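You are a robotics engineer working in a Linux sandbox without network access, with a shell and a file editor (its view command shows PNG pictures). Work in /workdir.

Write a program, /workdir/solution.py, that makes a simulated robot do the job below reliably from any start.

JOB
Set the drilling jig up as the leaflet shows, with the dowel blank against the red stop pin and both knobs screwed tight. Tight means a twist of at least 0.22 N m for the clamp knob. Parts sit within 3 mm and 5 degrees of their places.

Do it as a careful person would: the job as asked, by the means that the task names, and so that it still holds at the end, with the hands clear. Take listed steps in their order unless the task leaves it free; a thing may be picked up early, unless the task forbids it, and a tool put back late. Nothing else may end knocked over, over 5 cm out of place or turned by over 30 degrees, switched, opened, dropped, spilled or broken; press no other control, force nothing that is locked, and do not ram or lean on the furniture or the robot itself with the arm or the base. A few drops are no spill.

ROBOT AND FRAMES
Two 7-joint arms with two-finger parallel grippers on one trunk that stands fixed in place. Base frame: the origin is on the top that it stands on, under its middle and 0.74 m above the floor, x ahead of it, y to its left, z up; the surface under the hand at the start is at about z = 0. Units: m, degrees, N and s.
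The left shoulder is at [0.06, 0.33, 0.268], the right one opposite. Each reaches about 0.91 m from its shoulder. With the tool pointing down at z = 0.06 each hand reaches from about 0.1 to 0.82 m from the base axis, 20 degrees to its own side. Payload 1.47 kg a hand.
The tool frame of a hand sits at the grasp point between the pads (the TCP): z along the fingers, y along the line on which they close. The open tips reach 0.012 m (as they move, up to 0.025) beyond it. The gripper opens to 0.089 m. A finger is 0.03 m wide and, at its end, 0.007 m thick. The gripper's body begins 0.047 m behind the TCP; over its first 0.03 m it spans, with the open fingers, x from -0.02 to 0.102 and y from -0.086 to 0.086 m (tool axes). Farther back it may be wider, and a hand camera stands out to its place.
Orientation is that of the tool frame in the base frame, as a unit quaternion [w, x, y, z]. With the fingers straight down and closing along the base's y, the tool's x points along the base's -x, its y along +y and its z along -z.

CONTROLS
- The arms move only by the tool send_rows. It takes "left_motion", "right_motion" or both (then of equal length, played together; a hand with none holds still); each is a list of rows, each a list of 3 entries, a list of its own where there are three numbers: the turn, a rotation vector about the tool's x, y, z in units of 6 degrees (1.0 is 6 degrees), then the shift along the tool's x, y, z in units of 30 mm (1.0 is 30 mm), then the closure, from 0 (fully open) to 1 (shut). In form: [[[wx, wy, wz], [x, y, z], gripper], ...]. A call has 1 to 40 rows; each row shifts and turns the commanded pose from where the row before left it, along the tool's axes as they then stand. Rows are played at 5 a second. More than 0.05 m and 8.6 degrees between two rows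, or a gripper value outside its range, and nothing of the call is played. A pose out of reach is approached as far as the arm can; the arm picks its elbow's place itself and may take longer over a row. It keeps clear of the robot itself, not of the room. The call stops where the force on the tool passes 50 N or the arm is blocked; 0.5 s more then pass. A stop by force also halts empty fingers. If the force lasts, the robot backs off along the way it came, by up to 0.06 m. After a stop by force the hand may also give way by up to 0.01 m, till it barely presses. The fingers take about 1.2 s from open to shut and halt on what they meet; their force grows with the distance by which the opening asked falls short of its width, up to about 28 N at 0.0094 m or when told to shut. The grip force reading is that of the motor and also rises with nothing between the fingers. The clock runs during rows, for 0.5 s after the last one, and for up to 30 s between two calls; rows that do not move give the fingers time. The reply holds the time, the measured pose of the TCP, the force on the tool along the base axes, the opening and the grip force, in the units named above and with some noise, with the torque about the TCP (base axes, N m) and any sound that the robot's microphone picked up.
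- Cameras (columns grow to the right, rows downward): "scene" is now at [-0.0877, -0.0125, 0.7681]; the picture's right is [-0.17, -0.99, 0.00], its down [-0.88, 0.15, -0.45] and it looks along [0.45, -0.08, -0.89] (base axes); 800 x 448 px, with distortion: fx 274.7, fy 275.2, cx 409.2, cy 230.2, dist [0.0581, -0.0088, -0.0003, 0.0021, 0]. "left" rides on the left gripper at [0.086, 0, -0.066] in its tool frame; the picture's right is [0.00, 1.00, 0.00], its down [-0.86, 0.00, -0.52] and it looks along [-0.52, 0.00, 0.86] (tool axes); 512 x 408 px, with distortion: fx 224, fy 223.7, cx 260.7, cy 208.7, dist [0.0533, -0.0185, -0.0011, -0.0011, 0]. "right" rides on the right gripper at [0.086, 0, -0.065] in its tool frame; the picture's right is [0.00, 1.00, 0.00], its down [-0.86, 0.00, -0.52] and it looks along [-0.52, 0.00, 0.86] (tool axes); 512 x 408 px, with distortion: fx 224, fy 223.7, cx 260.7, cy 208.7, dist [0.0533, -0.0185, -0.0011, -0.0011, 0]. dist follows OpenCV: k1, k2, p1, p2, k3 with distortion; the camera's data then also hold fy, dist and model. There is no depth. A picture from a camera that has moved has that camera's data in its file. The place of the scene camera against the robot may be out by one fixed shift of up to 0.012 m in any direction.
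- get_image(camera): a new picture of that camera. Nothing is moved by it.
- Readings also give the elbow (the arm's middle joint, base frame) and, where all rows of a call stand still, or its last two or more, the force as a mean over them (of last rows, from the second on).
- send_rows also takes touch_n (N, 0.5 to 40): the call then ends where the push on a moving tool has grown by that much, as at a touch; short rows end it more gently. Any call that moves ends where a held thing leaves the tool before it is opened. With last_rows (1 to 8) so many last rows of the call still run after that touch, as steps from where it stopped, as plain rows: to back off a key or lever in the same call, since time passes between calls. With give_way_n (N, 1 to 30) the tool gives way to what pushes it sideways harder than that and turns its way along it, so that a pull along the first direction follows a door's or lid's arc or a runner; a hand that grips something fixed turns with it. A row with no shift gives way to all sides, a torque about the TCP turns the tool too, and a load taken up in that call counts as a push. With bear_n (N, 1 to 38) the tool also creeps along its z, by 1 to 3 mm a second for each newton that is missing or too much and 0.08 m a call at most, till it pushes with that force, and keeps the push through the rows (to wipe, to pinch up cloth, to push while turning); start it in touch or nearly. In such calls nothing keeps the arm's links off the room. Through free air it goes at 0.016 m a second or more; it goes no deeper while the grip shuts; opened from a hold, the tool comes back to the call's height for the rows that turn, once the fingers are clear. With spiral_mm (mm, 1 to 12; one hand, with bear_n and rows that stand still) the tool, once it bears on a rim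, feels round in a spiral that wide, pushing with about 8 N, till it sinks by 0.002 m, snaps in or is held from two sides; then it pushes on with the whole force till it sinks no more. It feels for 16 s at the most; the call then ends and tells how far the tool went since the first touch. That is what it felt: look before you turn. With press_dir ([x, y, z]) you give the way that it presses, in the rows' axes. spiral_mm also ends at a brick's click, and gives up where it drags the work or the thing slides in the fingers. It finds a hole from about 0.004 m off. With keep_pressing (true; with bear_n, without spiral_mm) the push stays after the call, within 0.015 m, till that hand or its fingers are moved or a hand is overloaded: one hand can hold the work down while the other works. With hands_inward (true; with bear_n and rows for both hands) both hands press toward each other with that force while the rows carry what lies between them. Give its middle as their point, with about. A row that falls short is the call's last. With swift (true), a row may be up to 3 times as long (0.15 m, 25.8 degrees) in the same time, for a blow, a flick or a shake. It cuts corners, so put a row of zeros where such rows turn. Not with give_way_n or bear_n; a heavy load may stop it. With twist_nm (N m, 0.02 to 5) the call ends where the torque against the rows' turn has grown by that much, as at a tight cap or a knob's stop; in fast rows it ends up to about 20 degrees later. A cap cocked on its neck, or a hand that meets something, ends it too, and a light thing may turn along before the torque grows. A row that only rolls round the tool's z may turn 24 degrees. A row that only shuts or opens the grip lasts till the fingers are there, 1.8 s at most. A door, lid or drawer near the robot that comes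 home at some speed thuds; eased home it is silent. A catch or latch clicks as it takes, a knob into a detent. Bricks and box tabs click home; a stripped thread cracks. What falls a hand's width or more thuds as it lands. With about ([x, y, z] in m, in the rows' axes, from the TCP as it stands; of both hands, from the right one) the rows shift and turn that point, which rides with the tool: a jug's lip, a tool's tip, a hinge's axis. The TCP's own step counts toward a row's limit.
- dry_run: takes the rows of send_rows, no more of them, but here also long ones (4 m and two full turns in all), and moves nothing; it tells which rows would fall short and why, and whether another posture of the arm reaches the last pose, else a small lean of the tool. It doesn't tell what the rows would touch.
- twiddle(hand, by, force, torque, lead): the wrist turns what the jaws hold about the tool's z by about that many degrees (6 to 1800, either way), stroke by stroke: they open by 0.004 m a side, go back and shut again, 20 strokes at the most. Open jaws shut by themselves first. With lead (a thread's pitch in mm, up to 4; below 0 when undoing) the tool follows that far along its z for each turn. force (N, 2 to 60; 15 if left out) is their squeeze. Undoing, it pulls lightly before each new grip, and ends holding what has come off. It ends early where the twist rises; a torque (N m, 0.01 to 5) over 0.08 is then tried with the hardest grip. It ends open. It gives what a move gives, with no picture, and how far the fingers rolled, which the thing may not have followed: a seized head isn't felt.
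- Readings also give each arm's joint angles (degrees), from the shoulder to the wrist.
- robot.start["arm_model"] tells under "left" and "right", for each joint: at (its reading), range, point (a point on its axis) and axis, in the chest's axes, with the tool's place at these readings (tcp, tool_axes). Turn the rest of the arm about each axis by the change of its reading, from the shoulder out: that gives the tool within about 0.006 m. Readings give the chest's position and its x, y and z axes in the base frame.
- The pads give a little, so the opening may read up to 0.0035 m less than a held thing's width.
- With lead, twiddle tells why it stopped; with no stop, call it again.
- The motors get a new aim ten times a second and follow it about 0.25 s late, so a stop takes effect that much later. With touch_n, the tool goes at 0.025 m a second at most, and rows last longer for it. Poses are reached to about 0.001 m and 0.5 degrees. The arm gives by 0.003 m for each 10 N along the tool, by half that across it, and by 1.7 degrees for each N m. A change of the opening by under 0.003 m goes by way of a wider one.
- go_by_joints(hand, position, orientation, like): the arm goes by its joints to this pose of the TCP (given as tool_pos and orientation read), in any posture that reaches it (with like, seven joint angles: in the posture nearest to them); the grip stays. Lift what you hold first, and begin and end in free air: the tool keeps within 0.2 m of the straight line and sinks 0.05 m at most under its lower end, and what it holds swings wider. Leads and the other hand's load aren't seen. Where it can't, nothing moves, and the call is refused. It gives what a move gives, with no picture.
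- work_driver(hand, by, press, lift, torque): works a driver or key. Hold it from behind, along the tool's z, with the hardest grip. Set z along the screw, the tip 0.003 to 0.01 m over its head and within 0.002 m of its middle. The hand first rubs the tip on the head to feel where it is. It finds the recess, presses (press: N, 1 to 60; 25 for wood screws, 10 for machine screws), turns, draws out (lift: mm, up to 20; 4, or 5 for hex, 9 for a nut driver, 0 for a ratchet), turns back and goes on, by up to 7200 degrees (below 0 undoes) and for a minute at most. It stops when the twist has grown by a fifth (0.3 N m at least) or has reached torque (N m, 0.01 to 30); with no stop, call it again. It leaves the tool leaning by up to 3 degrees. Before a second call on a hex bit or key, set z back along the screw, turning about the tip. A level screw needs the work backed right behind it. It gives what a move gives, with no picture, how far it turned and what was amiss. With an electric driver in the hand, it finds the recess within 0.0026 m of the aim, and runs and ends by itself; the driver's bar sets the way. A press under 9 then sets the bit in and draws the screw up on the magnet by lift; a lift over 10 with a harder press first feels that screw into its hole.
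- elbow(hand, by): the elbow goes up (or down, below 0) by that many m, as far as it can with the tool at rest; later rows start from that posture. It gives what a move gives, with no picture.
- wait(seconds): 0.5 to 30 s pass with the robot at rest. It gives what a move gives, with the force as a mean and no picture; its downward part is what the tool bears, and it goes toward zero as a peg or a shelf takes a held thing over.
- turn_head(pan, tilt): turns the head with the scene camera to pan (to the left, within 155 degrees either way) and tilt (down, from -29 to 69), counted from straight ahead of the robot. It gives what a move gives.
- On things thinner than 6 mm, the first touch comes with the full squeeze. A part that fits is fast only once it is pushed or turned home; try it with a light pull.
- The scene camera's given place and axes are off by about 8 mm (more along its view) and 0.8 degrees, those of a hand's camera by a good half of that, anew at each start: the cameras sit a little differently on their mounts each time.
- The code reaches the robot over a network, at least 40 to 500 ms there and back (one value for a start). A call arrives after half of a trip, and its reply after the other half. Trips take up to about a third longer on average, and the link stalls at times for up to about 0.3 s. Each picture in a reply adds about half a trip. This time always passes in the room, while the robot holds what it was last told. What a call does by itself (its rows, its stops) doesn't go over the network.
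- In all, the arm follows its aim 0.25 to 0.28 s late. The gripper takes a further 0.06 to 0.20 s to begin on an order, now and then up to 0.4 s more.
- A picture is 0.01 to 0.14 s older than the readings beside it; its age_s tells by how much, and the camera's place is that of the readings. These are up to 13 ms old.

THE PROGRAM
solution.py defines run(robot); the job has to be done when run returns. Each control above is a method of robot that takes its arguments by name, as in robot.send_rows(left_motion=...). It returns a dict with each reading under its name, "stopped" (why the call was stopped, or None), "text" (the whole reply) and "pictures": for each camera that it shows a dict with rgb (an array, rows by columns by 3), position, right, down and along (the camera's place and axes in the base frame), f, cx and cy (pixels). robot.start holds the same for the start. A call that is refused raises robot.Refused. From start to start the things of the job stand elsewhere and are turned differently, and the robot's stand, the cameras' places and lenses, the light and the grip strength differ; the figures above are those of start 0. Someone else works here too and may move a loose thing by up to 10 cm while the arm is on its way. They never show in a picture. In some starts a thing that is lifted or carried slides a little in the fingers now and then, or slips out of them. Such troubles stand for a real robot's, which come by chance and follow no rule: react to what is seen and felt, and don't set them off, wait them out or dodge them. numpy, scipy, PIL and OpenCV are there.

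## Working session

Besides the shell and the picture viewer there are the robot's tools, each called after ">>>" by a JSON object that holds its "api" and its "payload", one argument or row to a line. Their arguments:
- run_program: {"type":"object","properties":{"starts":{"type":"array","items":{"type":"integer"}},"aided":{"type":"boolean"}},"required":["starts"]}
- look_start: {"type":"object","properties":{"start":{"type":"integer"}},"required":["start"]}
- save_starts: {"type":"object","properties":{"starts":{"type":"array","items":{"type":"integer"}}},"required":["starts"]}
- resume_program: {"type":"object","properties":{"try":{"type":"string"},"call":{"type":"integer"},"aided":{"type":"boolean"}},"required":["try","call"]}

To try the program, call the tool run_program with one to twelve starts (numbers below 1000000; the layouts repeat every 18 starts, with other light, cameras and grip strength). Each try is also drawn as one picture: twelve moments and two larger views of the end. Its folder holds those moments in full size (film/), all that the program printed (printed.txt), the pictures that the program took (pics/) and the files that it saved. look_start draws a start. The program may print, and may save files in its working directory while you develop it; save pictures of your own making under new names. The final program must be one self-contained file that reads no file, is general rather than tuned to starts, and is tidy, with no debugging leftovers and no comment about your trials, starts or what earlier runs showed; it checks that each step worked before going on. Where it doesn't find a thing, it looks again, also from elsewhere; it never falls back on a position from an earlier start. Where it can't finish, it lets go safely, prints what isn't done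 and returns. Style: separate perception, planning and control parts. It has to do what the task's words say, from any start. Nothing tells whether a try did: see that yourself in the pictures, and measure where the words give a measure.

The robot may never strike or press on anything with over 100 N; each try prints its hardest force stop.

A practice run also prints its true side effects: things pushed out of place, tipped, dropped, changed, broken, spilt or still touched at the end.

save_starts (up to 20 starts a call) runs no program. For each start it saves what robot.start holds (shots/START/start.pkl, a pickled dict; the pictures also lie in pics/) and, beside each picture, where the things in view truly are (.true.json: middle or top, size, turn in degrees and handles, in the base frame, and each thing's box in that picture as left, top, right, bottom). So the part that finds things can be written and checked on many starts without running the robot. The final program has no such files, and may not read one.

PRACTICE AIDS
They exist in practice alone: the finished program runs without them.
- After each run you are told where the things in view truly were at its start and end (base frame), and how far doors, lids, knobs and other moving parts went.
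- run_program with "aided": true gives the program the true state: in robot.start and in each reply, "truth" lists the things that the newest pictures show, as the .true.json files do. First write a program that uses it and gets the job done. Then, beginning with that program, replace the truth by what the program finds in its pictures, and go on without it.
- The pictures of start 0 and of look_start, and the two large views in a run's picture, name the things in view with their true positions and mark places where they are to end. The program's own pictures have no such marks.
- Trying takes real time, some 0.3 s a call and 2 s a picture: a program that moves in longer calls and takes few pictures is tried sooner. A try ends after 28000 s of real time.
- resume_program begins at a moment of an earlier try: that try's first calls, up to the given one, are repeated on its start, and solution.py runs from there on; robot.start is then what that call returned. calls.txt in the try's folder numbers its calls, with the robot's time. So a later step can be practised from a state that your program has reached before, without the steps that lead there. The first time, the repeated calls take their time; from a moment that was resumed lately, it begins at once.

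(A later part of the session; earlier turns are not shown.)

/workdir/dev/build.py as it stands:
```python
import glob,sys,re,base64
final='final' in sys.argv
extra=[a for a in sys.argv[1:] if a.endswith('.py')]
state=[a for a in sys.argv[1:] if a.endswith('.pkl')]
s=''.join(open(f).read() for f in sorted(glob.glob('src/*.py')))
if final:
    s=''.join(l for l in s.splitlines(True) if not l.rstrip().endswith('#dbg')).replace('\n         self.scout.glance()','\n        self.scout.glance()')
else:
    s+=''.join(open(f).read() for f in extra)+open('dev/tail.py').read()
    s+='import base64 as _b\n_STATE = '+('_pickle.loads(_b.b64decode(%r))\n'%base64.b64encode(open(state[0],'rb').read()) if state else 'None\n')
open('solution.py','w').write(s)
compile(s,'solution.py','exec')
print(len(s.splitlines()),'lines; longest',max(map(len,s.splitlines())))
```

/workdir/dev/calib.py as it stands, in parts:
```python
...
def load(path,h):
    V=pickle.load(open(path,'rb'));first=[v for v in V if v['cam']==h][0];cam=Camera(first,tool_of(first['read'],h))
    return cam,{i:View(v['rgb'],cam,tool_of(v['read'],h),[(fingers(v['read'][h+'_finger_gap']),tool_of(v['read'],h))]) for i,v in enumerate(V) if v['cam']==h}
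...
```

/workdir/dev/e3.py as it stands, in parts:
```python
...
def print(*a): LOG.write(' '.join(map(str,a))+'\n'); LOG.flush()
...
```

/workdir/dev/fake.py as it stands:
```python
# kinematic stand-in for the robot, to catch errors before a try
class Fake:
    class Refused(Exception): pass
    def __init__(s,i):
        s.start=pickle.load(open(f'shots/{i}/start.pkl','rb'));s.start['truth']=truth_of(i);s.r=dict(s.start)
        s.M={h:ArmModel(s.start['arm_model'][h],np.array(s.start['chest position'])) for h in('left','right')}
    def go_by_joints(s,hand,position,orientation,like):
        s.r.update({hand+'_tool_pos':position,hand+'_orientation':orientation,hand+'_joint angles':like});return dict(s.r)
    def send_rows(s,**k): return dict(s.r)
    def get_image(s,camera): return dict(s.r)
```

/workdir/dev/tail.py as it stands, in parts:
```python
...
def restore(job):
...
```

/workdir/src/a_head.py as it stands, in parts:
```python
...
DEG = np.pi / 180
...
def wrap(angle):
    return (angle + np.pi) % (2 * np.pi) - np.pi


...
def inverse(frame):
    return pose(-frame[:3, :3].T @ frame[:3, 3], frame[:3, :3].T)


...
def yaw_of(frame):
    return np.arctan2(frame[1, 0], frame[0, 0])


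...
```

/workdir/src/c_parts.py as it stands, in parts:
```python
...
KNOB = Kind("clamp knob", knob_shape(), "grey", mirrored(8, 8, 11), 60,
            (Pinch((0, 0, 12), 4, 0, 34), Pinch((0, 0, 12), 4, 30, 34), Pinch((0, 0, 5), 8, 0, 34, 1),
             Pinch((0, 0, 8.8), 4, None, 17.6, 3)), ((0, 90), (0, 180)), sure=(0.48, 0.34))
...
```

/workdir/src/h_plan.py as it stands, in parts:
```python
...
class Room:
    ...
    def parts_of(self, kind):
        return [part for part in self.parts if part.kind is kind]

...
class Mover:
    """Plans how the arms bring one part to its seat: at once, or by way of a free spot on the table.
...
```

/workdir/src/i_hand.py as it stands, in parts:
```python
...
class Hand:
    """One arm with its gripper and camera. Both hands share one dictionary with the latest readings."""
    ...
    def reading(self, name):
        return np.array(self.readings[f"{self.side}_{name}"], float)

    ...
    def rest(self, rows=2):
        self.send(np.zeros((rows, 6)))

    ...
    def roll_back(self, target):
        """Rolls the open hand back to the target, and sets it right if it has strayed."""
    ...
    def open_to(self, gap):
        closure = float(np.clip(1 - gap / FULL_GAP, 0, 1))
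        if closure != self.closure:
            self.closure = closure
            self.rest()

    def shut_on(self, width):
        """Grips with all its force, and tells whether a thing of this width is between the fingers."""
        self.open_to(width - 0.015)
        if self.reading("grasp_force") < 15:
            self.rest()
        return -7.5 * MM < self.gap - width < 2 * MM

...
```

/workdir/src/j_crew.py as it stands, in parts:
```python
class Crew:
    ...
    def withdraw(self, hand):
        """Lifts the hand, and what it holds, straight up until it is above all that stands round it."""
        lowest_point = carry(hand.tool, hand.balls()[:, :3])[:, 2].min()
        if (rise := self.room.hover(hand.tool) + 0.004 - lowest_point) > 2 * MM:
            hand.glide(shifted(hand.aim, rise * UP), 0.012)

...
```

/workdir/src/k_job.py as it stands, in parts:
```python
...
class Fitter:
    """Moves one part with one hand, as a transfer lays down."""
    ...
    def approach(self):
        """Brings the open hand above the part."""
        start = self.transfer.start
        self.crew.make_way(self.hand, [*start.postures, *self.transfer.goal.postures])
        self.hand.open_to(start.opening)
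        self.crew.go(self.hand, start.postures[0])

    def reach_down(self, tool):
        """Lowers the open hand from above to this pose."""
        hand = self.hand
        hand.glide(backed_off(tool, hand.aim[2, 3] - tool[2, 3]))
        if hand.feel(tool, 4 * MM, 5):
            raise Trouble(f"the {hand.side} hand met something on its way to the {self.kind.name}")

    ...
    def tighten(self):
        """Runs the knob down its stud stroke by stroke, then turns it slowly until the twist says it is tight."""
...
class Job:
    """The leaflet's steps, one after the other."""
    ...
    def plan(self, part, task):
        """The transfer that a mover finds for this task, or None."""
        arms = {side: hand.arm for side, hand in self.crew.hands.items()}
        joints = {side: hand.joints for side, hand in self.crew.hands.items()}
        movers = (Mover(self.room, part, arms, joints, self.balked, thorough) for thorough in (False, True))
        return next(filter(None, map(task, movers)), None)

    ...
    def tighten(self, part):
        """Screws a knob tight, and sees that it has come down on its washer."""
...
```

>>> {"api": "resume_program", "payload": {
  "try": "021_start414",
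  "call": 254
}}

```text
start 414: the program ran to its end; ended at 1235 s after 329 calls; force stops 0; side effects: none; picture: runs/022_start414/film.png
truly, at the start (base frame, m): grooved backer middle [0.433, 0.155, 0.015], turned -115.0 degrees; tail cradle middle [0.166, -0.227, 0.015], turned -18.0 degrees; stop pin middle [0.374, -0.29, 0.033], turned -76.0 degrees; dowel blank middle [0.46, -0.082, 0.028], turned -86.0 degrees; guide bridge middle [0.202, 0.164, 0.011], turned 138.0 degrees; drill bushing middle [0.274, -0.253, 0.016], turned -91.0 degrees; thick washer middle [0.373, -0.42, 0.004], turned 119.0 degrees; drill bushing middle [0.287, -0.358, 0.016], turned -66.0 degrees; thick washer middle [0.11, -0.22, 0.004], turned 28.0 degrees; clamp knob middle [0.459, -0.424, 0.009], turned 98.0 degrees; clamp knob middle [0.47, -0.332, 0.009], turned -157.0 degrees; drilling jig leaflet middle [0.606, -0.083, 0.133], turned -90.0 degrees; single dowel rest middle [0.46, -0.082, 0.009], turned -86.0 degrees; pin stand middle [0.374, -0.29, 0.008], turned -76.0 degrees; thumb nut middle [0.44, 0.322, 0.009], turned -90.0 degrees
truly, at the end (base frame, m): grooved backer middle [0.335, -0.033, 0.025], turned -90.0 degrees; tail cradle middle [0.335, -0.187, 0.025], turned -90.0 degrees; stop pin middle [0.335, 0.043, 0.039], turned -19.0 degrees; dowel blank middle [0.335, -0.09, 0.044], turned -90.0 degrees; guide bridge middle [0.334, -0.034, 0.072], turned 89.0 degrees; drill bushing middle [0.334, -0.053, 0.078], turned -75.0 degrees; thick washer middle [0.283, -0.033, 0.087], turned -165.0 degrees; drill bushing middle [0.335, -0.015, 0.078], turned -7.0 degrees; thick washer middle [0.387, -0.033, 0.087], turned -17.0 degrees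; clamp knob middle [0.388, -0.033, 0.1], turned 122.0 degrees; clamp knob middle [0.282, -0.034, 0.1], turned -127.0 degrees; thumb nut middle [0.3, 0.322, 0.009], turned -90.0 degrees; small gear middle [0.37, 0.346, 0.02], turned -70.0 degrees
The jig is set up, and both knobs are tight.
knob -53: tool turned 0.8 deg, twist 0.18
knob -53: tool turned 2.0 deg, twist 0.13
knob -53: tool turned 2.8 deg, twist 0.21
knob -53: tool turned 3.8 deg, twist 0.26
knob -53: tool turned 4.8 deg, twist 0.07
knob -53: tool turned 6.1 deg, twist 0.13
knob -53: tool turned 6.9 deg, twist 0.16
knob -53: tool turned 8.0 deg, twist 0.10
knob -53: tool turned 8.8 deg, twist 0.21
knob -53: tool turned 10.1 deg, twist 0.14
knob -53: tool turned 10.9 deg, twist 0.12
knob -53: tool turned 12.0 deg, twist 0.06
knob -53: tool turned 13.1 deg, twist -0.04
knob -53: tool turned 13.9 deg, twist 0.00
knob -53: tool turned 14.9 deg, twist -0.05
knob -53: tool turned 15.9 deg, twist -0.02
knob +53: tool turned 0.9 deg, twist -0.10
knob +53: tool turned 1.9 deg, twist -0.24
knob +53: tool turned 2.8 deg, twist -0.09
knob +53: tool turned 3.8 deg, twist 0.19
knob +53: tool turned 4.6 deg, twist 0.10
knob +53: tool turned 5.5 deg, twist 0.16
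knob +53: tool turned 6.4 deg, twist 0.31
knob +53: tool turned 7.3 deg, twist 0.34
knob +53: tool turned 8.6 deg, twist 0.32
knob +53: tool turned 9.2 deg, twist 0.29
knob +53: tool turned 10.4 deg, twist 0.26
knob +53: tool turned 11.7 deg, twist 0.37
knob +53: tool turned 12.4 deg, twist 0.25
knob +53: tool turned 13.5 deg, twist 0.28
knob +53: tool turned 14.4 deg, twist 0.36
knob +53: tool turned 15.5 deg, twist 0.21
```

```bash
cd /workdir && grep -n "tight after" runs/022_start414/log.txt; tail -95 runs/022_start414/log.txt | cut -c1-200 | sed -e 's/ J\[[^]]*\]//' | awk 'NR<8 || /n3 *$/ || !/n2 *$/'; cat runs/022_start414/printed.txt | head -5; cat tmp/rp1.txt tmp/rp2.txt
```

```text
161: tight after 5.67 turns
287: tight after 5.73 turns
 placed clamp knob [-0.2 -0.3 -0.2 | 38.0 -0.0 0.4] 0.77
 go right [295.0 -244.7 540.0 | 20.0 0.0 180.0] [ 20. -27.  -0.  88.   0. 119.   0.] route 1
  #495 go_by R t1108 [408.3 -118.6 358.7 | 6.6 -1.0 178.0] gap43.0 F[-0.7 -0.2 -0.1] M[0.02 0.02 0.0] 
  #496 go_by R t1110 [294.6 -245.1 540.0 | 20.0 -0.1 -179.9] gap43.0 F[-0.5 0.1 -0.6] M[-0.04 0.02 0.02] 
  #497 send_ R t1112 [294.8 -244.8 539.8 | 20.0 0.0 180.0] gap43.0 F[0.3 -0.3 -0.4] M[-0.02 0.03 0.03] n2 
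  #498 send_ L cpu1 t1114 [294.7 244.3 440.0 | -20.1 0.0 -179.9] gap45.6 F[-0.2 1.1 -0.8] M[-0.01 0.0 0.01] n2 
 go left [282.0 -33.7 149.8 | -60.0 -0.0 180.0] [ 59.  -2.   0. 133.   0.  49.  -1.] route 1
  #499 go_by L t1116 [349.1 92.2 308.7 | -40.2 0.2 -179.7] gap45.6 F[0.4 -0.7 -0.1] M[-0.01 -0.01 -0.02] 
  #500 go_by L t1117 [282.5 -34.1 149.1 | -59.9 0.4 -180.0] gap45.6 F[-0.7 0.9 -0.5] M[0.04 0.0 0.02] 
  #502 send_ L t1120 [282.2 -34.1 149.6 | -59.8 0.2 -180.0] gap45.6 F[0.3 0.6 -0.1] M[-0.01 0.0 0.03] n4 
  #503 send_ L t1123 [282.3 -34.0 118.6 | -59.8 0.2 -180.0] gap45.6 F[0.1 0.4 -0.3] M[-0.01 0.0 -0.01] n9 {touch_n: 5}
  #505 send_ L t1126 [282.4 -34.0 118.8 | -59.8 0.2 179.9] gap34.1 F[-0.1 0.2 0.5] M[0.01 -0.04 -0.05] n4 
  #507 send_ L t1129 [282.4 -34.0 118.8 | -60.7 0.2 -180.0] gap34.1 F[0.7 -0.1 0.0] M[-0.01 0.01 0.18] n3 
  #509 send_ L t1131 [282.5 -34.2 118.8 | -61.8 0.3 180.0] gap34.1 F[0.3 2.8 0.9] M[-0.04 0.18 0.13] n3 
  #511 send_ L t1134 [282.5 -34.3 118.8 | -62.7 0.3 180.0] gap34.1 F[-0.3 -0.9 0.1] M[-0.03 0.04 0.21] n3 
  #513 send_ L t1136 [282.5 -34.3 118.8 | -63.6 0.3 180.0] gap34.1 F[0.4 0.2 1.2] M[-0.01 0.09 0.26] n3 
  #515 send_ L t1139 [282.5 -34.2 118.7 | -64.7 0.0 179.8] gap34.1 F[-0.1 0.6 -0.6] M[-0.07 0.05 0.07] n3 
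  #517 send_ L t1141 [282.4 -34.0 118.7 | -65.9 -0.2 179.9] gap34.1 F[0.0 -2.6 0.2] M[0.02 -0.06 0.13] n3 
  #519 send_ L t1144 [282.3 -33.8 118.7 | -66.7 -0.3 179.9] gap34.1 F[-0.5 -3.4 -0.4] M[-0.08 -0.02 0.16] n3 
  #521 send_ L t1146 [282.2 -33.7 118.7 | -67.8 -0.1 -179.9] gap34.1 F[3.6 -0.5 -0.4] M[-0.06 0.02 0.1] n3 
  #523 send_ L t1149 [282.1 -33.5 118.7 | -68.7 -0.1 -179.9] gap34.1 F[0.4 -0.5 -0.3] M[-0.02 0.07 0.21] n3 
  #525 send_ L t1152 [282.2 -33.9 118.7 | -69.9 -0.1 -179.9] gap34.1 F[-0.7 3.1 2.1] M[0.1 -0.1 0.14] n3 
  #527 send_ L t1154 [282.2 -34.0 118.7 | -70.7 -0.0 -179.8] gap34.1 F[0.5 0.9 2.5] M[-0.01 0.04 0.12] n3 
  #529 send_ L t1157 [282.2 -34.0 118.6 | -71.9 -0.2 -179.9] gap33.7 F[-0.8 -3.6 2.2] M[0.01 -0.16 0.06] n3 
  #531 send_ L t1159 [282.1 -33.7 118.6 | -72.9 -0.3 -179.9] gap33.7 F[-0.8 -3.6 0.8] M[-0.06 -0.08 -0.04] n3 
  #533 send_ L t1162 [282.1 -33.5 118.6 | -73.7 -0.3 -179.9] gap33.7 F[-0.9 -0.1 0.4] M[0.03 -0.07 0.0] n3 
  #535 send_ L t1164 [282.1 -33.6 118.6 | -74.7 -0.3 -179.9] gap33.7 F[0.5 -0.4 0.3] M[0.09 -0.21 -0.05] n3 
  #537 send_ L t1167 [282.1 -33.8 118.7 | -75.8 -0.1 -179.8] gap33.7 F[0.3 2.2 1.0] M[0.06 -0.1 -0.02] n3 
  #539 send_ L t1171 [282.0 -35.4 147.4 | -75.8 -0.1 -179.8] gap43.5 F[0.6 0.8 0.6] M[0.04 0.02 0.01] n7 
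 go left [387.8 -33.7 149.8 | -60.0 -0.0 180.0] [ 48.   9.  -0. 120.  -0.  51. -12.] route 1
  #541 go_by L t1175 [387.3 -33.8 149.8 | -60.1 0.1 179.9] gap46.4 F[0.0 0.3 -0.8] M[0.03 0.01 0.02] 
  #543 send_ L t1179 [388.1 -33.7 149.8 | -60.1 0.1 179.9] gap46.4 F[-0.7 1.0 0.1] M[0.0 0.0 0.01] n4 
  #544 send_ L t1181 [387.2 -33.5 119.5 | -60.1 0.1 179.9] gap46.4 F[0.3 0.0 -0.4] M[-0.02 0.01 0.02] n9 {touch_n: 5}
  #546 send_ L t1185 [387.9 -33.0 119.5 | -60.1 0.1 -179.9] gap33.5 F[2.1 1.4 0.4] M[-0.08 0.03 -0.14] n4 
  #548 send_ L t1187 [387.9 -33.2 119.5 | -60.9 0.3 -179.9] gap33.5 F[1.1 3.8 2.0] M[0.18 -0.07 -0.1] n3 
  #550 send_ L t1190 [388.0 -33.3 119.4 | -62.0 0.1 -179.9] gap33.4 F[-0.6 2.7 3.3] M[0.09 -0.02 -0.24] n3 
  #552 send_ L t1192 [388.0 -33.8 119.4 | -62.9 0.2 -179.9] gap33.4 F[-0.9 4.2 4.8] M[0.0 0.14 -0.09] n3 
  #554 send_ L t1195 [388.1 -33.8 119.4 | -63.9 0.1 -179.9] gap33.4 F[0.8 2.2 2.8] M[0.08 -0.1 0.19] n3 
  #556 send_ L t1197 [388.0 -33.7 119.3 | -64.7 -0.1 -179.7] gap33.4 F[2.3 0.6 2.0] M[0.17 -0.28 0.1] n3 
  #558 send_ L t1200 [388.1 -33.8 119.3 | -65.6 0.2 -180.0] gap32.9 F[0.3 2.8 3.1] M[0.19 -0.13 0.16] n3 
  #560 send_ L t1202 [388.0 -33.8 119.2 | -66.5 0.2 -179.7] gap32.9 F[3.1 3.3 3.4] M[-0.02 0.01 0.31] n3 
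  #562 send_ L t1205 [388.0 -33.8 119.2 | -67.4 0.1 -179.7] gap32.9 F[2.3 3.9 3.4] M[-0.01 0.02 0.34] n3 
  #564 send_ L t1208 [388.1 -34.0 119.1 | -68.7 0.3 -179.8] gap32.9 F[0.4 2.4 2.8] M[0.05 -0.2 0.32] n3 
  #566 send_ L t1210 [388.0 -33.9 119.1 | -69.3 -0.0 -179.8] gap32.9 F[0.4 2.9 3.8] M[-0.05 0.03 0.29] n3 
  #568 send_ L t1213 [388.0 -33.9 119.1 | -70.5 0.0 -179.7] gap32.9 F[-0.5 0.4 -0.1] M[0.05 -0.05 0.26] n3 
  #570 send_ L t1215 [388.1 -34.0 119.1 | -71.8 0.2 -179.7] gap32.9 F[-0.4 0.5 2.0] M[0.0 -0.26 0.37] n3 
  #572 send_ L t1218 [388.0 -34.0 119.1 | -72.5 0.1 -179.7] gap33.3 F[-0.3 -0.9 0.8] M[0.12 -0.19 0.25] n3 
  #574 send_ L t1221 [388.0 -34.0 119.1 | -73.6 -0.0 -179.7] gap33.3 F[3.2 -1.3 0.1] M[-0.02 0.03 0.28] n3 
  #576 send_ L t1223 [388.0 -33.9 119.1 | -74.5 -0.0 -179.8] gap33.3 F[0.8 0.4 -0.4] M[0.08 0.19 0.36] n3 
  #578 send_ L t1226 [388.0 -33.8 119.1 | -75.6 -0.2 -179.9] gap33.3 F[0.4 -4.0 1.0] M[-0.04 -0.3 0.21] n3 
  #580 send_ L t1230 [389.2 -34.3 147.5 | -76.2 0.0 179.8] gap43.4 F[-0.1 0.4 -0.5] M[-0.04 0.0 0.0] n7 
 go left [295.0 244.3 440.0 | -20.0 0.0 180.0] [ 20. -38.   0. 115.  -0. 104.  -0.] route 1
  #581 go_by L t1232 [395.6 103.9 319.2 | -48.2 -0.3 180.0] gap43.4 F[0.2 0.2 -0.7] M[-0.04 -0.02 0.02] 
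  #582 go_by L t1233 [294.7 244.3 440.3 | -20.0 0.0 -179.9] gap43.4 F[-0.1 0.5 -0.6] M[0.02 0.0 0.01] 
real s 454 cpu 15
The jig is set up, and both knobs are tight.
knob -53: tool turned 0.8 deg, twist 0.18
knob -53: tool turned 2.0 deg, twist 0.13
knob -53: tool turned 2.8 deg, twist 0.21
knob -53: tool turned 3.8 deg, twist 0.26
The jig is set up, and both knobs are tight.
runs/021_start414 same 475 calls, worst 0 176s
runs/021_start418 DIFFERS at 182 send_rows ['left_motion'] vs go_by_joints ['hand', 'position', 'like', 'orientation'] 96s
The jig is set up, and both knobs are tight.
runs/021_start419 same 471 calls, worst 0 172s
The jig is set up, and both knobs are tight.
runs/021_start420 same 501 calls, worst 0 181s
The jig is set up, and both knobs are tight.
runs/021_start421 same 479 calls, worst 0 172s
the drill bushing has slid in the left hand; trying again
the drill bushing slipped out of the right hand; trying again
The jig is set up, and both knobs are tight.
runs/021_start422 same 563 calls, worst 0 322s
The jig is set up, and both knobs are tight.
runs/021_start424 same 475 calls, worst 0 186s
the drill bushing slipped out of the right hand; trying again
the drill bushing slipped out of the right hand; trying again
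the right hand missed the clamp knob; trying again
The jig is set up, and both knobs are tight.
runs/021_start426 same 552 calls, worst 0 311s
```

```bash
cd /workdir && grep -l twidd runs/*/calls.txt | head; python3 - <<'E'
import json
T=json.load(open('/workdir/shots/0/pics/000_scene.true.json'))
print([t for t in T['things'] if 'knob' in t['name']][:1])
E
grep -B7 "tight after" runs/022_start414/log.txt | cut -c1-230 | sed -e 's/ J\[[^]]*\]//'; cat tmp/rp2.txt | tail -4
cat > tmp/retest2.py <<'E'

# ---- development only: true knob angle against the twist ----
def true_yaw(job, h, part):
    r = job.crew.robot.get_image(camera=h.side)
    seat = job.room.seat(part)[:3, 3]
    T = [t for t in r['truth'] if 'knob' in t['name'] and np.linalg.norm(np.array(t['centre'][:2]) - seat[:2]) < 0.01]
    return T and (T[0]['yaw'], T[0]['centre'][2])
def run(robot):
    job = Job(robot)
    restore(job)
    part = job.room.parts_of(KNOB)[0]
    screw = Hand.screw
    def logged(self, point, angle, step, **o):
        y0 = yaw_of(self.tool)
        s = screw(self, point, angle, step, **o)
        if s: print('stroke', {k: round(v, 2) for k, v in o.items()}, 'tool %.1f' % (wrap(y0 - yaw_of(self.tool)) / DEG), 'M', self.reading('ft_torque')[2], 'gap', self.gap, 'knob', true_yaw(job, self, part))
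        else: print('full', {k: round(v, 2) for k, v in o.items()}, 'tool %.1f' % (wrap(y0 - yaw_of(self.tool)) / DEG), 'M', self.reading('ft_torque')[2], 'knob', true_yaw(job, self, part) if 'twist_nm' in o and (o['twist_nm'] > 0.15 or count[0] > 14) else '')
        count[0] += 1
        return s
    count = [0]
    Hand.screw = logged
    job.tighten(part)
    t = job.plan(part, Mover.turning)
    f = Fitter(job.crew, part, t); h = f.hand
    tool = t.start.frame @ inverse(t.grip)
    f.approach(); f.reach_down(tool)
    print('after', true_yaw(job, h, part))
    for tw in (0.25, 0.25, 0.3, 0.4, 0.4, 0.5, 0.6, 0.7):
        h.shut_on(t.width); h.rest(4)
        pre = float(h.reading('ft_torque')[2])
        print(' gripped: pre', pre, 'gap', h.gap, 'force', h.reading('grasp_force'), true_yaw(job, h, part))
        h.screw(t.start.frame[:3, 3], 56 * DEG, 1.5 * DEG, twist_nm=tw - pre)
        h.open_to(t.width + 0.009); h.roll_back(tool)
    job.crew.withdraw(h)
E
python3 dev/build.py tmp/retest2.py runs/021_start414/state_282.pkl
```

```text
runs/006_start7/calls.txt
runs/010_start12/calls.txt
runs/010_start2/calls.txt
runs/010_start7/calls.txt
runs/011_start2/calls.txt
runs/012_start2/calls.txt
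runs/013_start2/calls.txt
[{'name': 'clamp knob', 'centre': [0.459, -0.424, 0.009], 'size': [0.034, 0.034, 0.018], 'yaw': 98.0, 'tilt': 0, 'foot_top_z': [0.0, 0.018], 'box': [497, 163, 507, 173]}]
  #374 send_ R t828 [282.3 -33.5 119.4 | 29.9 0.1 179.8] gap43.3 F[0.5 -0.4 0.3] M[0.0 0.0 0.0] n8 
  #375 send_ R t830 [282.3 -33.4 119.4 | 29.8 0.1 179.8] gap32.6 F[0.0 0.7 1.0] M[-0.02 0.03 0.01] n2 
  #376 send_ R t834 [282.1 -33.9 119.0 | -88.9 -0.2 179.8] gap32.6 F[-1.1 0.0 0.1] M[-0.03 -0.03 -0.05] n16 {twist_nm: 0.12} row 16: the torque grew by the amount asked
  #377 send_ R t835 [282.1 -33.9 119.0 | -88.9 -0.2 179.8] gap43.1 F[-0.8 1.4 -0.3] M[0.01 -0.04 0.0] n2 
  #378 send_ R t837 [282.2 -33.4 118.8 | 30.3 0.1 179.9] gap43.1 F[0.6 -0.3 0.3] M[-0.01 0.0 0.03] n8 
  #379 send_ R t839 [282.2 -33.3 118.8 | 30.3 0.1 179.9] gap32.8 F[1.3 0.4 0.5] M[-0.01 0.02 -0.01] n2 
  #380 send_ R t845 [282.2 -33.3 118.8 | 10.4 0.1 179.8] gap32.8 F[-1.0 0.8 0.5] M[-0.12 -0.15 0.01] n39 {twist_nm: 0.41000000000000003} row 15: the torque grew by the amount asked
 tight after 5.67 turns
--
  #484 send_ R t1086 [387.2 -33.5 118.9 | 14.8 -0.1 -179.9] gap42.9 F[0.1 -0.8 -0.1] M[-0.02 -0.01 -0.02] n8 
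  #485 send_ R t1088 [387.3 -33.8 118.9 | 14.7 -0.1 -179.9] gap32.8 F[0.2 -1.1 1.1] M[-0.06 0.02 -0.05] n2 
  #486 send_ R t1089 [387.3 -33.8 118.9 | 12.2 -0.1 -179.9] gap32.8 F[0.5 -0.2 0.2] M[-0.02 0.05 -0.07] n16 {twist_nm: 0.12} row 2: the torque grew by the amount asked
  #487 send_ R t1091 [387.3 -33.8 118.9 | 12.2 -0.1 -179.9] gap43.4 F[-1.1 -0.7 -0.8] M[-0.01 0.03 0.02] n2 
  #488 send_ R t1092 [387.3 -33.8 118.8 | 15.1 -0.1 -179.9] gap43.4 F[0.2 0.4 0.9] M[-0.03 0.01 0.03] n3 
  #489 send_ R t1094 [387.3 -33.8 118.9 | 15.1 -0.1 -179.9] gap33.4 F[0.6 -0.9 0.4] M[-0.03 -0.06 -0.03] n2 
  #490 send_ R t1101 [386.8 -33.5 118.9 | -6.4 -0.3 -179.9] gap32.7 F[0.6 0.1 0.3] M[0.03 0.02 -0.04] n39 {twist_nm: 0.43000000000000005} row 16: the torque grew by the amount asked
 tight after 5.73 turns
the drill bushing slipped out of the right hand; trying again
the right hand missed the clamp knob; trying again
The jig is set up, and both knobs are tight.
runs/021_start426 same 552 calls, worst 0 311s
2504 lines; longest 11685
```

>>> {"api": "resume_program", "payload": {
  "try": "021_start414",
  "call": 282,
  "aided": true
}}

```text
start 414: the program ran to its end; ended at 896 s after 154 calls; force stops 0; side effects: none; picture: runs/023_start414/film.png
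truly, at the start (base frame, m): grooved backer middle [0.433, 0.155, 0.015], turned -115.0 degrees; tail cradle middle [0.166, -0.227, 0.015], turned -18.0 degrees; stop pin middle [0.374, -0.29, 0.033], turned -76.0 degrees; dowel blank middle [0.46, -0.082, 0.028], turned -86.0 degrees; guide bridge middle [0.202, 0.164, 0.011], turned 138.0 degrees; drill bushing middle [0.274, -0.253, 0.016], turned -91.0 degrees; thick washer middle [0.373, -0.42, 0.004], turned 119.0 degrees; drill bushing middle [0.287, -0.358, 0.016], turned -66.0 degrees; thick washer middle [0.11, -0.22, 0.004], turned 28.0 degrees; clamp knob middle [0.459, -0.424, 0.009], turned 98.0 degrees; clamp knob middle [0.47, -0.332, 0.009], turned -157.0 degrees; drilling jig leaflet middle [0.606, -0.083, 0.133], turned -90.0 degrees; single dowel rest middle [0.46, -0.082, 0.009], turned -86.0 degrees; pin stand middle [0.374, -0.29, 0.008], turned -76.0 degrees; thumb nut middle [0.44, 0.322, 0.009], turned -90.0 degrees
truly, at the end (base frame, m): grooved backer middle [0.335, -0.034, 0.025], turned -90.0 degrees; tail cradle middle [0.335, -0.188, 0.025], turned -90.0 degrees; stop pin middle [0.335, 0.043, 0.039], turned -19.0 degrees; dowel blank middle [0.335, -0.09, 0.044], turned -90.0 degrees; guide bridge middle [0.334, -0.034, 0.072], turned 89.0 degrees; drill bushing middle [0.334, -0.053, 0.078], turned -75.0 degrees; thick washer middle [0.283, -0.033, 0.087], turned -165.0 degrees; drill bushing middle [0.335, -0.015, 0.078], turned -7.0 degrees; thick washer middle [0.387, -0.033, 0.087], turned -17.0 degrees; clamp knob middle [0.459, -0.424, 0.009], turned 98.0 degrees; clamp knob middle [0.282, -0.034, 0.1], turned -136.0 degrees; single dowel rest middle [0.46, -0.082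, 0.009], turned -86.0 degrees; pin stand middle [0.374, -0.29, 0.008], turned -76.0 degrees; drilling jig leaflet middle [0.606, -0.083, 0.133], turned -90.0 degrees; thumb nut middle [0.3, 0.322, 0.009], turned -90.0 degrees; small gear middle [0.37, 0.346, 0.02], turned -70.0 degrees
full {'twist_nm': 0.12} tool 120.1 M 0.04 knob 
full {'twist_nm': 0.12} tool 120.0 M 0.04 knob 
full {'twist_nm': 0.12} tool 120.3 M -0.02 knob 
full {'twist_nm': 0.12} tool 120.1 M 0.03 knob 
full {'twist_nm': 0.12} tool 119.6 M -0.02 knob 
full {'twist_nm': 0.12} tool 120.0 M 0.03 knob 
full {'twist_nm': 0.12} tool 120.1 M 0.0 knob 
full {'twist_nm': 0.12} tool 120.1 M 0.02 knob 
full {'twist_nm': 0.12} tool 119.9 M 0.09 knob 
full {'twist_nm': 0.12} tool 120.0 M 0.07 knob 
full {'twist_nm': 0.12} tool 120.2 M 0.08 knob 
full {'twist_nm': 0.12} tool 119.7 M -0.04 knob 
full {'twist_nm': 0.12} tool 119.8 M -0.02 knob 
full {'twist_nm': 0.12} tool 120.0 M 0.03 knob 
full {'twist_nm': 0.12} tool 120.3 M 0.01 knob 
full {'twist_nm': 0.12} tool 120.3 M 0.05 knob (14.0, 0.1)
full {'twist_nm': 0.12} tool 120.1 M 0.12 knob (-107.0, 0.1)
stroke {'twist_nm': 0.12} tool 2.3 M -0.08 gap 0.0327 knob (-109.0, 0.1)
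stroke {'twist_nm': 0.45} tool 23.1 M -0.22 gap 0.033 knob (-128.0, 0.1)
after (-128.0, 0.1)
 gripped: pre -0.17 gap 0.0339 force 28.0 (-128.0, 0.1)
stroke {'twist_nm': 0.42} tool 31.8 M -0.02 gap 0.0333 knob (-134.0, 0.1)
 gripped: pre -0.06 gap 0.0331 force 28.1 (-134.0, 0.1)
stroke {'twist_nm': 0.31} tool 0.8 M -0.31 gap 0.0331 knob (-134.0, 0.1)
 gripped: pre -0.2 gap 0.033 force 28.0 (-134.0, 0.1)
stroke {'twist_nm': 0.5} tool 1.2 M -0.4 gap 0.033 knob (-134.0, 0.1)
 gripped: pre 0.18 gap 0.0331 force 28.1 (-134.0, 0.1)
stroke {'twist_nm': 0.22} tool 0.6 M -0.3 gap 0.0331 knob (-134.0, 0.1)
 gripped: pre -0.21 gap 0.0329 force 27.8 (-134.0, 0.1)
stroke {'twist_nm': 0.61} tool 2.4 M -0.15 gap 0.0332 knob (-134.0, 0.1)
 gripped: pre -0.15 gap 0.0327 force 27.9 (-134.0, 0.1)
stroke {'twist_nm': 0.65} tool 2.4 M -0.13 gap 0.0331 knob (-135.0, 0.1)
 gripped: pre -0.03 gap 0.0329 force 27.7 (-135.0, 0.1)
stroke {'twist_nm': 0.63} tool 1.7 M -0.19 gap 0.0329 knob (-135.0, 0.1)
 gripped: pre 0.02 gap 0.0331 force 27.4 (-135.0, 0.1)
stroke {'twist_nm': 0.68} tool 3.3 M -0.05 gap 0.0331 knob (-136.0, 0.1)
```

```bash
cd /workdir && for r in 006_start7 010_start12 010_start2 010_start7 011_start2 012_start2 013_start2; do echo == $r; grep -E "twidd" runs/$r/log.txt | cut -c1-420 | sed -e 's/ J\[[^]]*\]//' | head -6; done; ls runs | tr '\n' ' ' | cut -c1-900; ls *.md notes* 2>/dev/null
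```

```text
== 006_start7
  #68 twidd R t113 [329.0 -100.8 164.4 | 120.1 -0.1 179.9] gap0.1 F[-0.5 -0.1 -0.4] M[0.01 -0.01 -0.01] {'by': 360} STOP the jaws are shut, and hold nothing  
== 010_start12
  #274 twidd L t649 [232.0 16.2 121.5 | -174.5 1.4 179.5] gap51.0 F[-0.6 0.0 0.4] M[-0.04 -0.01 0.0] {by: 360, lead: 1.25, torque: 0.35} fingers rolled: 360.0 strokes: 4
  #276 twidd L t680 [230.4 16.6 120.4 | -174.8 1.3 179.4] gap51.0 F[0.2 0.1 -0.7] M[0.0 0.03 0.06] {by: 360, lead: 1.25, torque: 0.35} fingers rolled: 360.0 strokes: 4
  #278 twidd L t711 [231.3 16.4 118.5 | -175.0 1.3 179.7] gap51.0 F[0.4 -0.7 -0.9] M[0.01 -0.02 0.0] {by: 360, lead: 1.25, torque: 0.35} fingers rolled: 360.0 strokes: 4
== 010_start2
  #316 twidd R t702 [282.4 -33.5 122.7 | 44.6 -0.5 179.9] gap51.0 F[-0.5 0.5 0.4] M[0.0 0.0 0.01] {by: 360, lead: 1.25, torque: 0.35} fingers rolled: 360.0 strokes: 4
  #318 twidd R t723 [282.0 -33.9 121.2 | -135.3 0.4 -180.0] gap51.0 F[0.4 -0.3 1.0] M[0.01 -0.03 -0.02] {by: 360, lead: 1.25, torque: 0.35} fingers rolled: 360.0 strokes: 3
  #320 twidd R t752 [281.9 -33.8 120.5 | -135.3 0.0 -179.7] gap51.0 F[0.2 -0.3 -0.3] M[0.0 0.02 0.0] {by: 360, lead: 1.25, torque: 0.35} fingers rolled: 360.0 strokes: 3
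== 010_start7
  #277 twidd R t639 [282.8 -83.4 123.4 | -150.7 -0.6 179.9] gap51.0 F[-0.4 -0.2 0.1] M[-0.02 -0.01 -0.01] {by: 360, lead: 1.25, torque: 0.35} fingers rolled: 360.0 strokes: 3
  #279 twidd R t669 [282.1 -83.6 122.5 | -151.2 -0.6 179.6] gap51.0 F[0.8 0.7 0.3] M[0.03 -0.01 0.02] {by: 360, lead: 1.25, torque: 0.35} fingers rolled: 360.0 strokes: 3
  #281 twidd R t698 [282.0 -84.0 120.7 | -151.4 -0.4 179.6] gap51.0 F[0.1 0.2 -0.6] M[-0.01 0.0 -0.02] {by: 360, lead: 1.25, torque: 0.35} fingers rolled: 360.0 strokes: 3
== 011_start2
== 012_start2
== 013_start2
002_start0 003_start12 004_start8 005_start12 005_start13 005_start15 005_start2 005_start5 005_start7 006_start7 007_start12 007_start7 008_start7 009_start12 009_start13 009_start7 010_start12 010_start2 010_start5 010_start7 011_start2 012_start2 013_start2 014_start12 015_start100 015_start101 015_start103 015_start105 015_start108 015_start112 015_start113 015_start115 016_start217 016_start219 016_start220 016_start222 016_start224 016_start225 016_start226 016_start227 016_start229 016_start230 016_start232 016_start233 017_start13 018_start229 019_start300 019_start301 019_start302 019_start303 019_start304 019_start305 019_start306 019_start307 020_start308 020_start309 020_start310 020_start311 020_start312 020_start313 021_start414 021_start418 021_start419 021_start420 021_start421 021_start422 021_start424 021_start426 021_start427 021_start428 022_start414 023_start414 grep: runs/011_start2/log.txt: No such file or directory
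grep: runs/012_start2/log.txt: No such file or directory
grep: runs/013_start2/log.txt: No such file or directory
```

```bash
cd /workdir && for r in 011_start2 012_start2 013_start2 014_start12; do echo == $r; ls runs/$r | tr '\n' ' '; echo; cut -c1-170 runs/$r/printed.txt | tail -32; done; grep -E "twidd" runs/010_start2/log.txt | cut -c1-420 | sed -e 's/ J\[[^]]*\]//' | tail -6
```

```text
== 011_start2
calls.txt film.png printed.txt solution.py 
back 755.0 0.12 -15.4 0.0487 0.0 [-0.3, -0.3, 0.1] [0.03, -0.01, -0.01] [([0.094, 0.112], -136.0)] []
turn 762.4 0.1196 -105.5 0.0339 28.3 [1.4, 1.5, -3.0] [0.01, -0.03, -0.03] [([0.094, 0.112], 134.0)] []
turn 772.8 0.1199 -105.3 0.0341 27.8 [0.4, 1.5, -1.4] [0.01, 0.01, -0.01] [([0.094, 0.112], 44.0)] []
turn 783.9 0.1196 -105.5 0.0344 27.7 [1.7, 1.1, -2.6] [0.04, 0.03, 0.03] [([0.093, 0.111], -46.0)] []
turn 793.4 0.1203 -105.7 0.0338 28.1 [-1.6, -3.0, 1.0] [0.0, 0.0, 0.02] [([0.093, 0.111], -136.0)] []
turn 802.9 0.1204 -105.5 0.0341 27.7 [1.3, -0.9, 0.5] [0.09, 0.06, -0.01] [([0.093, 0.111], 134.0)] []
turn 812.0 0.1203 -105.7 0.0342 28.3 [-1.4, -3.5, 1.6] [-0.01, -0.06, 0.03] [([0.092, 0.11], 44.0)] []
turn 821.5 0.12 -105.5 0.0339 28.0 [0.6, 2.0, -0.2] [0.05, 0.17, 0.02] [([0.092, 0.11], -46.0)] []
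turn 830.6 0.12 -105.5 0.0339 27.4 [0.8, -2.0, -0.1] [0.0, 0.08, -0.05] [([0.092, 0.11], -135.0)] []
turn 839.7 0.1198 -105.6 0.0341 27.8 [1.8, 1.5, 0.1] [0.03, 0.15, -0.04] [([0.091, 0.109], 135.0)] []
turn 849.1 0.12 -105.7 0.0341 28.1 [0.2, 1.8, 0.1] [0.05, 0.22, -0.05] [([0.091, 0.109], 45.0)] []
turn 857.3 0.1202 -72.8 0.0339 28.1 [-0.1, 2.8, 0.1] [0.01, 0.21, -0.12] [([0.091, 0.109], -12.0)] ['stopped in row 14 (right hand): the torque grew by the amount asked; 
step 858.9 0.1201 -75.5 0.0339 27.9 [-0.9, -1.7, 2.5] [0.09, -0.09, 0.02] [([0.091, 0.109], -15.0)] []
step 860.5 0.1201 -78.3 0.0339 27.5 [-0.8, 0.2, -0.1] [-0.06, 0.02, 0.12] [([0.091, 0.109], -17.0)] []
step 862.1 0.1201 -81.2 0.0339 28.0 [0.0, 1.0, 0.0] [-0.03, 0.11, 0.15] [([0.091, 0.109], -20.0)] []
step 863.6 0.1201 -84.2 0.0339 27.9 [0.8, 2.3, 0.6] [0.0, 0.17, 0.07] [([0.091, 0.109], -23.0)] []
step 865.2 0.1201 -87.0 0.0339 27.4 [1.7, 1.5, 0.8] [-0.03, 0.19, 0.05] [([0.091, 0.109], -25.0)] []
step 866.8 0.1201 -90.2 0.0339 28.1 [0.3, 2.6, -0.2] [0.01, 0.14, 0.09] [([0.091, 0.109], -27.0)] []
step 868.4 0.12 -93.1 0.0335 27.2 [0.4, -0.9, 2.5] [0.02, -0.11, 0.08] [([0.091, 0.109], -27.0)] []
step 870.0 0.12 -96.2 0.0335 28.1 [-2.2, -1.4, 0.7] [0.01, -0.16, 0.15] [([0.091, 0.109], -27.0)] []
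step 871.6 0.1199 -99.4 0.0333 27.2 [-2.1, -2.8, 3.0] [0.0, -0.17, 0.11] [([0.091, 0.109], -27.0)] []
step 873.2 0.1199 -102.0 0.033 27.3 [0.1, 0.0, -0.3] [-0.02, 0.11, 0.12] [([0.091, 0.109], -29.0)] []
step 874.8 0.1199 -105.1 0.033 27.7 [0.8, 1.8, 1.0] [0.0, 0.22, 0.1] [([0.091, 0.109], -31.0)] []
step 876.4 0.1199 -107.8 0.033 27.5 [-0.8, -0.6, 2.7] [-0.06, -0.21, 0.3] [([0.091, 0.109], -33.0)] []
step 878.0 0.1199 -110.8 0.033 28.1 [0.9, 2.9, -0.7] [0.05, 0.0, 0.42] [([0.091, 0.109], -35.0)] []
step 879.6 0.1199 -114.0 0.033 27.8 [-1.1, -0.7, 1.5] [0.12, -0.01, 0.3] [([0.091, 0.109], -38.0)] []
== 012_start2
calls.txt film.png printed.txt solution.py 
back 755.0 0.1199 -15.4 0.0487 -0.03 [(0.094, -136.0)] []
tw 829.2 0.117 -58.3 0.0507 0.02 [(0.091, -44.0)] ['fingers rolled: 979.0', 'strokes: 8', 'stopped: the twist at the wrist rose to the torque asked for']
{'stopped': 'the twist at the wrist rose to the torque asked for', 'time_s': 829.2, 'head pan, tilt': [-10.4, 60.6], 'fingers rolled': 979.0, 'strokes': 8}
tw2 841.5 0.117 -59.6 0.0487 0.03 [(0.091, -46.0)] ['fingers rolled: 1.0', 'strokes: 2', 'stopped: the twist at the wrist rose to the torque asked for']
0.06  845.8 0.1169 -17.2 0.034 0.28 [(0.091, -46.0)] []
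0.02  851.2 0.1168 -20.2 0.0335 0.22 [(0.091, -46.0)] []
-0.06  856.5 0.1168 -23.5 0.0335 0.12 [(0.091, -46.0)] []
-0.14  861.9 0.1167 -26.5 0.0334 0.01 [(0.091, -46.0)] []
-0.03  867.4 0.1167 -29.1 0.0329 0.22 [(0.091, -46.0)] []
0.06  872.8 0.1166 -31.7 0.0329 0.33 [(0.091, -46.0)] []
0.08  878.1 0.1165 -34.7 0.0333 0.27 [(0.091, -46.0)] []
0.19  883.7 0.1165 -37.9 0.0338 0.32 [(0.091, -47.0)] []
0.15  889.1 0.1167 -41.2 0.0338 0.35 [(0.091, -47.0)] []
0.06  894.5 0.1167 -44.0 0.0338 0.21 [(0.091, -47.0)] []
0.02  899.8 0.1167 -47.2 0.0341 0.24 [(0.091, -47.0)] []
-0.01  905.1 0.1169 -50.0 0.0341 0.24 [(0.091, -47.0)] []
-0.1  911.3 0.1168 -53.2 0.0334 0.04 [(0.091, -47.0)] []
-0.13  916.6 0.1169 -56.4 0.0334 0.07 [(0.091, -47.0)] []
-0.15  922.1 0.117 -59.4 0.0333 0.02 [(0.091, -47.0)] []
0.05  927.5 0.117 -61.8 0.0331 0.33 [(0.091, -47.0)] []
== 013_start2
calls.txt film.png printed.txt solution.py 
tw -15.7 0.0509 -0.01 [43.0] fingers rolled: 900.0 strokes: 7
0.08 -63.4 0.0336 0.0 [-10.0] stopped in row 37 (right hand): the torque grew by the amoun
0.12 -14.1 0.0338 0.04 [-15.0] stopped in row 4 (right hand): the torque grew by the amount
0.16 -15.1 0.0337 -0.11 [-20.0] stopped in row 4 (right hand): the torque grew by the amount
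0.2 -15.7 0.033 -0.03 [-26.0] stopped in row 5 (right hand): the torque grew by the amount
0.25 -11.5 0.0328 -0.14 [-28.0] stopped in row 3 (right hand): the torque grew by the amount
0.3 -12.0 0.0329 -0.12 [-29.0] stopped in row 3 (right hand): the torque grew by the amount
0.35 -15.7 0.0328 0.08 [-32.0] stopped in row 5 (right hand): the torque grew by the amount
0.4 -18.6 0.033 0.04 [-34.0] stopped in row 7 (right hand): the torque grew by the amount
0.5 -24.4 0.0328 -0.19 [-39.0] stopped in row 11 (right hand): the torque grew by the amoun
0.6 -67.4 0.0332 0.34 [-47.0]
0.7 -68.4 0.0331 0.49 [-49.0]
0.8 -68.4 0.033 0.58 [-51.0]
-0.2 -61.0 0.033 0.09 [-51.0] stopped in row 2 (right hand): the torque grew by the amount
-0.3 -59.7 0.0335 0.13 [-51.0] stopped in row 2 (right hand): the torque grew by the amount
-0.4 -32.9 0.0326 0.24 [-49.0] stopped in row 20 (right hand): the torque grew by the amoun
-0.5 -31.3 0.0327 -0.36 [-48.0]
-0.6 -29.7 0.0329 -0.33 [-44.0]
== 014_start12
calls.pkl calls.txt film.png log.txt printed.txt solution.py state_249.pkl state_272.pkl state_352.pkl state_379.pkl 
The jig is set up, and both knobs are tight.
  #316 twidd R t702 [282.4 -33.5 122.7 | 44.6 -0.5 179.9] gap51.0 F[-0.5 0.5 0.4] M[0.0 0.0 0.01] {by: 360, lead: 1.25, torque: 0.35} fingers rolled: 360.0 strokes: 4
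  #318 twidd R t723 [282.0 -33.9 121.2 | -135.3 0.4 -180.0] gap51.0 F[0.4 -0.3 1.0] M[0.01 -0.03 -0.02] {by: 360, lead: 1.25, torque: 0.35} fingers rolled: 360.0 strokes: 3
  #320 twidd R t752 [281.9 -33.8 120.5 | -135.3 0.0 -179.7] gap51.0 F[0.2 -0.3 -0.3] M[0.0 0.02 0.0] {by: 360, lead: 1.25, torque: 0.35} fingers rolled: 360.0 strokes: 3
```

```bash
cd /workdir && cat > tmp/k1.py <<'E'
exec(open('dev/env.py').read())
import pickle
f=open('runs/022_start414/calls.pkl','rb');C=[]
while True:
    try: C.append(pickle.load(f))
    except EOFError: break
n,k,r=C[-12]
print(n,{a:len(b) if isinstance(b,list) else b for a,b in k.items()});print(r['text'])
E
python3 tmp/k1.py; grep -n "twiddle" runs/012_start2/solution.py runs/013_start2/solution.py | cut -c1-220; cat tmp/rp2.txt | tail -4
```

```text
send_rows {'left_motion': 3}
time_s: 1218.0
left_tool_pos: [0.388, -0.034, 0.1191]
left_orientation: [-0.003, 0.806, -0.591, 0.001]
left_wrist_force: [-0.3, -0.9, 0.8]
left_mean force: [-0.12, -0.5, 0.37]
left_ft_torque: [0.12, -0.19, 0.25]
left_finger_gap: 0.0333
left_grasp_force: 27.8
left_joint angles: [48.4, 11.8, -0.4, 121.5, -0.3, 46.7, -24.3]
left_elbow: [0.1335, 0.2475, 0.5455]
right_tool_pos: [0.295, -0.2446, 0.5399]
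right_orientation: [0.0, 0.985, 0.174, 0.0]
right_wrist_force: [-0.8, -0.6, -0.3]
right_mean force: [-0.17, 0.02, 0.01]
right_ft_torque: [-0.03, -0.02, -0.02]
right_finger_gap: 0.043
right_grasp_force: 0.1
right_joint angles: [20.5, -27.3, -0.3, 88.2, -0.1, 119.0, 0.2]
right_elbow: [-0.0247, -0.36, 0.5519]
left joints allow a turn about the tool's z of: [150.0, -200.0]
chest position: [0.0001, -0.0002, 0.2679]
chest axes: [[1.0, 0.0, 0.0], [0.0, 1.0, 0.0], [0.0, 0.0, 1.0]]
head pan, tilt: [-6.8, 62.8]
runs/012_start2/solution.py:11:    r=robot.twiddle(hand='right',by=1440,lead=1.25,torque=0.35);show('tw',r);print({k:v for k,v in r.items() if not k.startswith(('left_','right_','chest','pict','text','truth'))})
runs/012_start2/solution.py:12:    show('tw2',robot.twiddle(hand='right',by=90,lead=1.25,torque=0.35))
runs/013_start2/solution.py:12:    r=robot.twiddle(hand='right',by=900,lead=1.25,torque=0.35);show('tw',r)
runs/021_start427 same 755 calls, worst 0 153s
the drill bushing slipped out of the left hand; trying again
The jig is set up, and both knobs are tight.
runs/021_start428 same 479 calls, worst 0 153s
```

```bash
cd /workdir && cat > tmp/retest3.py <<'E'

# ---- development only: true knob angle against the twist ----
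def true_yaw(job, h, part):
    r = job.crew.robot.get_image(camera=h.side)
    seat = job.room.seat(part)[:3, 3]
    T = [t for t in r['truth'] if 'knob' in t['name'] and np.linalg.norm(np.array(t['centre'][:2]) - seat[:2]) < 0.01]
    return T and int(T[0]['yaw'])
def run(robot):
    job = Job(robot)
    restore(job)
    part = job.room.parts_of(KNOB)[0]
    h = job.crew.right; tool = h.tool; stud = job.room.seat(part)[:3, 3]; W = 0.034
    def back(): h.open_to(W + 0.009); h.roll_back(tool); h.shut_on(W)
    h.shut_on(W)
    for i in range(3):
        s = h.screw(stud, 120 * DEG, 8 * DEG, twist_nm=0.12); print('run', s, true_yaw(job, h, part)); back()
        if s: break
    for stroke, step in enumerate((3, 4, 6)):
        out = []
        for i in range(60 // step):
            h.screw(stud, step * DEG, step * DEG); m = [float(h.reading('ft_torque')[2])]
            if stroke == 0:
                for _ in range(2): h.rest(1); m.append(float(h.reading('ft_torque')[2]))
            out.append('%s g%.1f k%s' % ('/'.join('%.0f' % (100 * x) for x in m), h.gap * 1000, true_yaw(job, h, part) if stroke == 0 or i % 3 == 2 else ''))
        print('step', step, ' | '.join(out)); back()
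    for rate in (1.6, 4, 8, 8):
        s = h.screw(stud, 60 * DEG, rate * DEG); print('continuous', rate, s, h.reading('ft_torque')[2], true_yaw(job, h, part), h.readings['text'].count('crack')); back()
    for tq in (0.3, 0.4, 0.6):
        r = job.crew.robot.twiddle(hand='right', by=30, lead=1.25, torque=tq); print('twiddle', tq, r['stopped'], r.get('fingers rolled'), true_yaw(job, h, part), [l for l in r['text'].split('\n') if 'sound' in l or 'crack' in l])
E
python3 dev/build.py tmp/retest3.py runs/021_start414/state_282.pkl; (timeout 560 python3 tmp/t5.py 0 1 2 3 4 5 6 7 8 9 10 11 12 13 14 15 16 17 2>&1 | grep -oE "^[0-9]+ |knob:[^ ]*" | tr '\n' ' ')
```

```text
2499 lines; longest 11685
0  knob:r2s120 knob:r2s120 1  knob:r3s120 knob:r2s120 2  knob:r3s120 knob:r3s120 3  knob:r2s120 knob:r3s120 4  knob:r7/15R(6s) knob:r3s120 5  knob:r2s120 knob:r3s120 6  knob:r2s120 knob:r6/-15R 7  knob:r7s120 knob:r3s120 8  knob:r5/15R knob:r2s120 9  knob:l2s120 knob:r6s120 10  knob:r7/15R knob:r3s120 11  knob:r3s120 knob:r2s120 12  knob:l2s120 knob:r4s120 13  knob:r3R(8s) knob:r6/15R 14  knob:r2s120 knob:r2s120 15  knob:r10s120 knob:r3s120 16  knob:l2s120 knob:r3s120 17  knob:r2s120 
```

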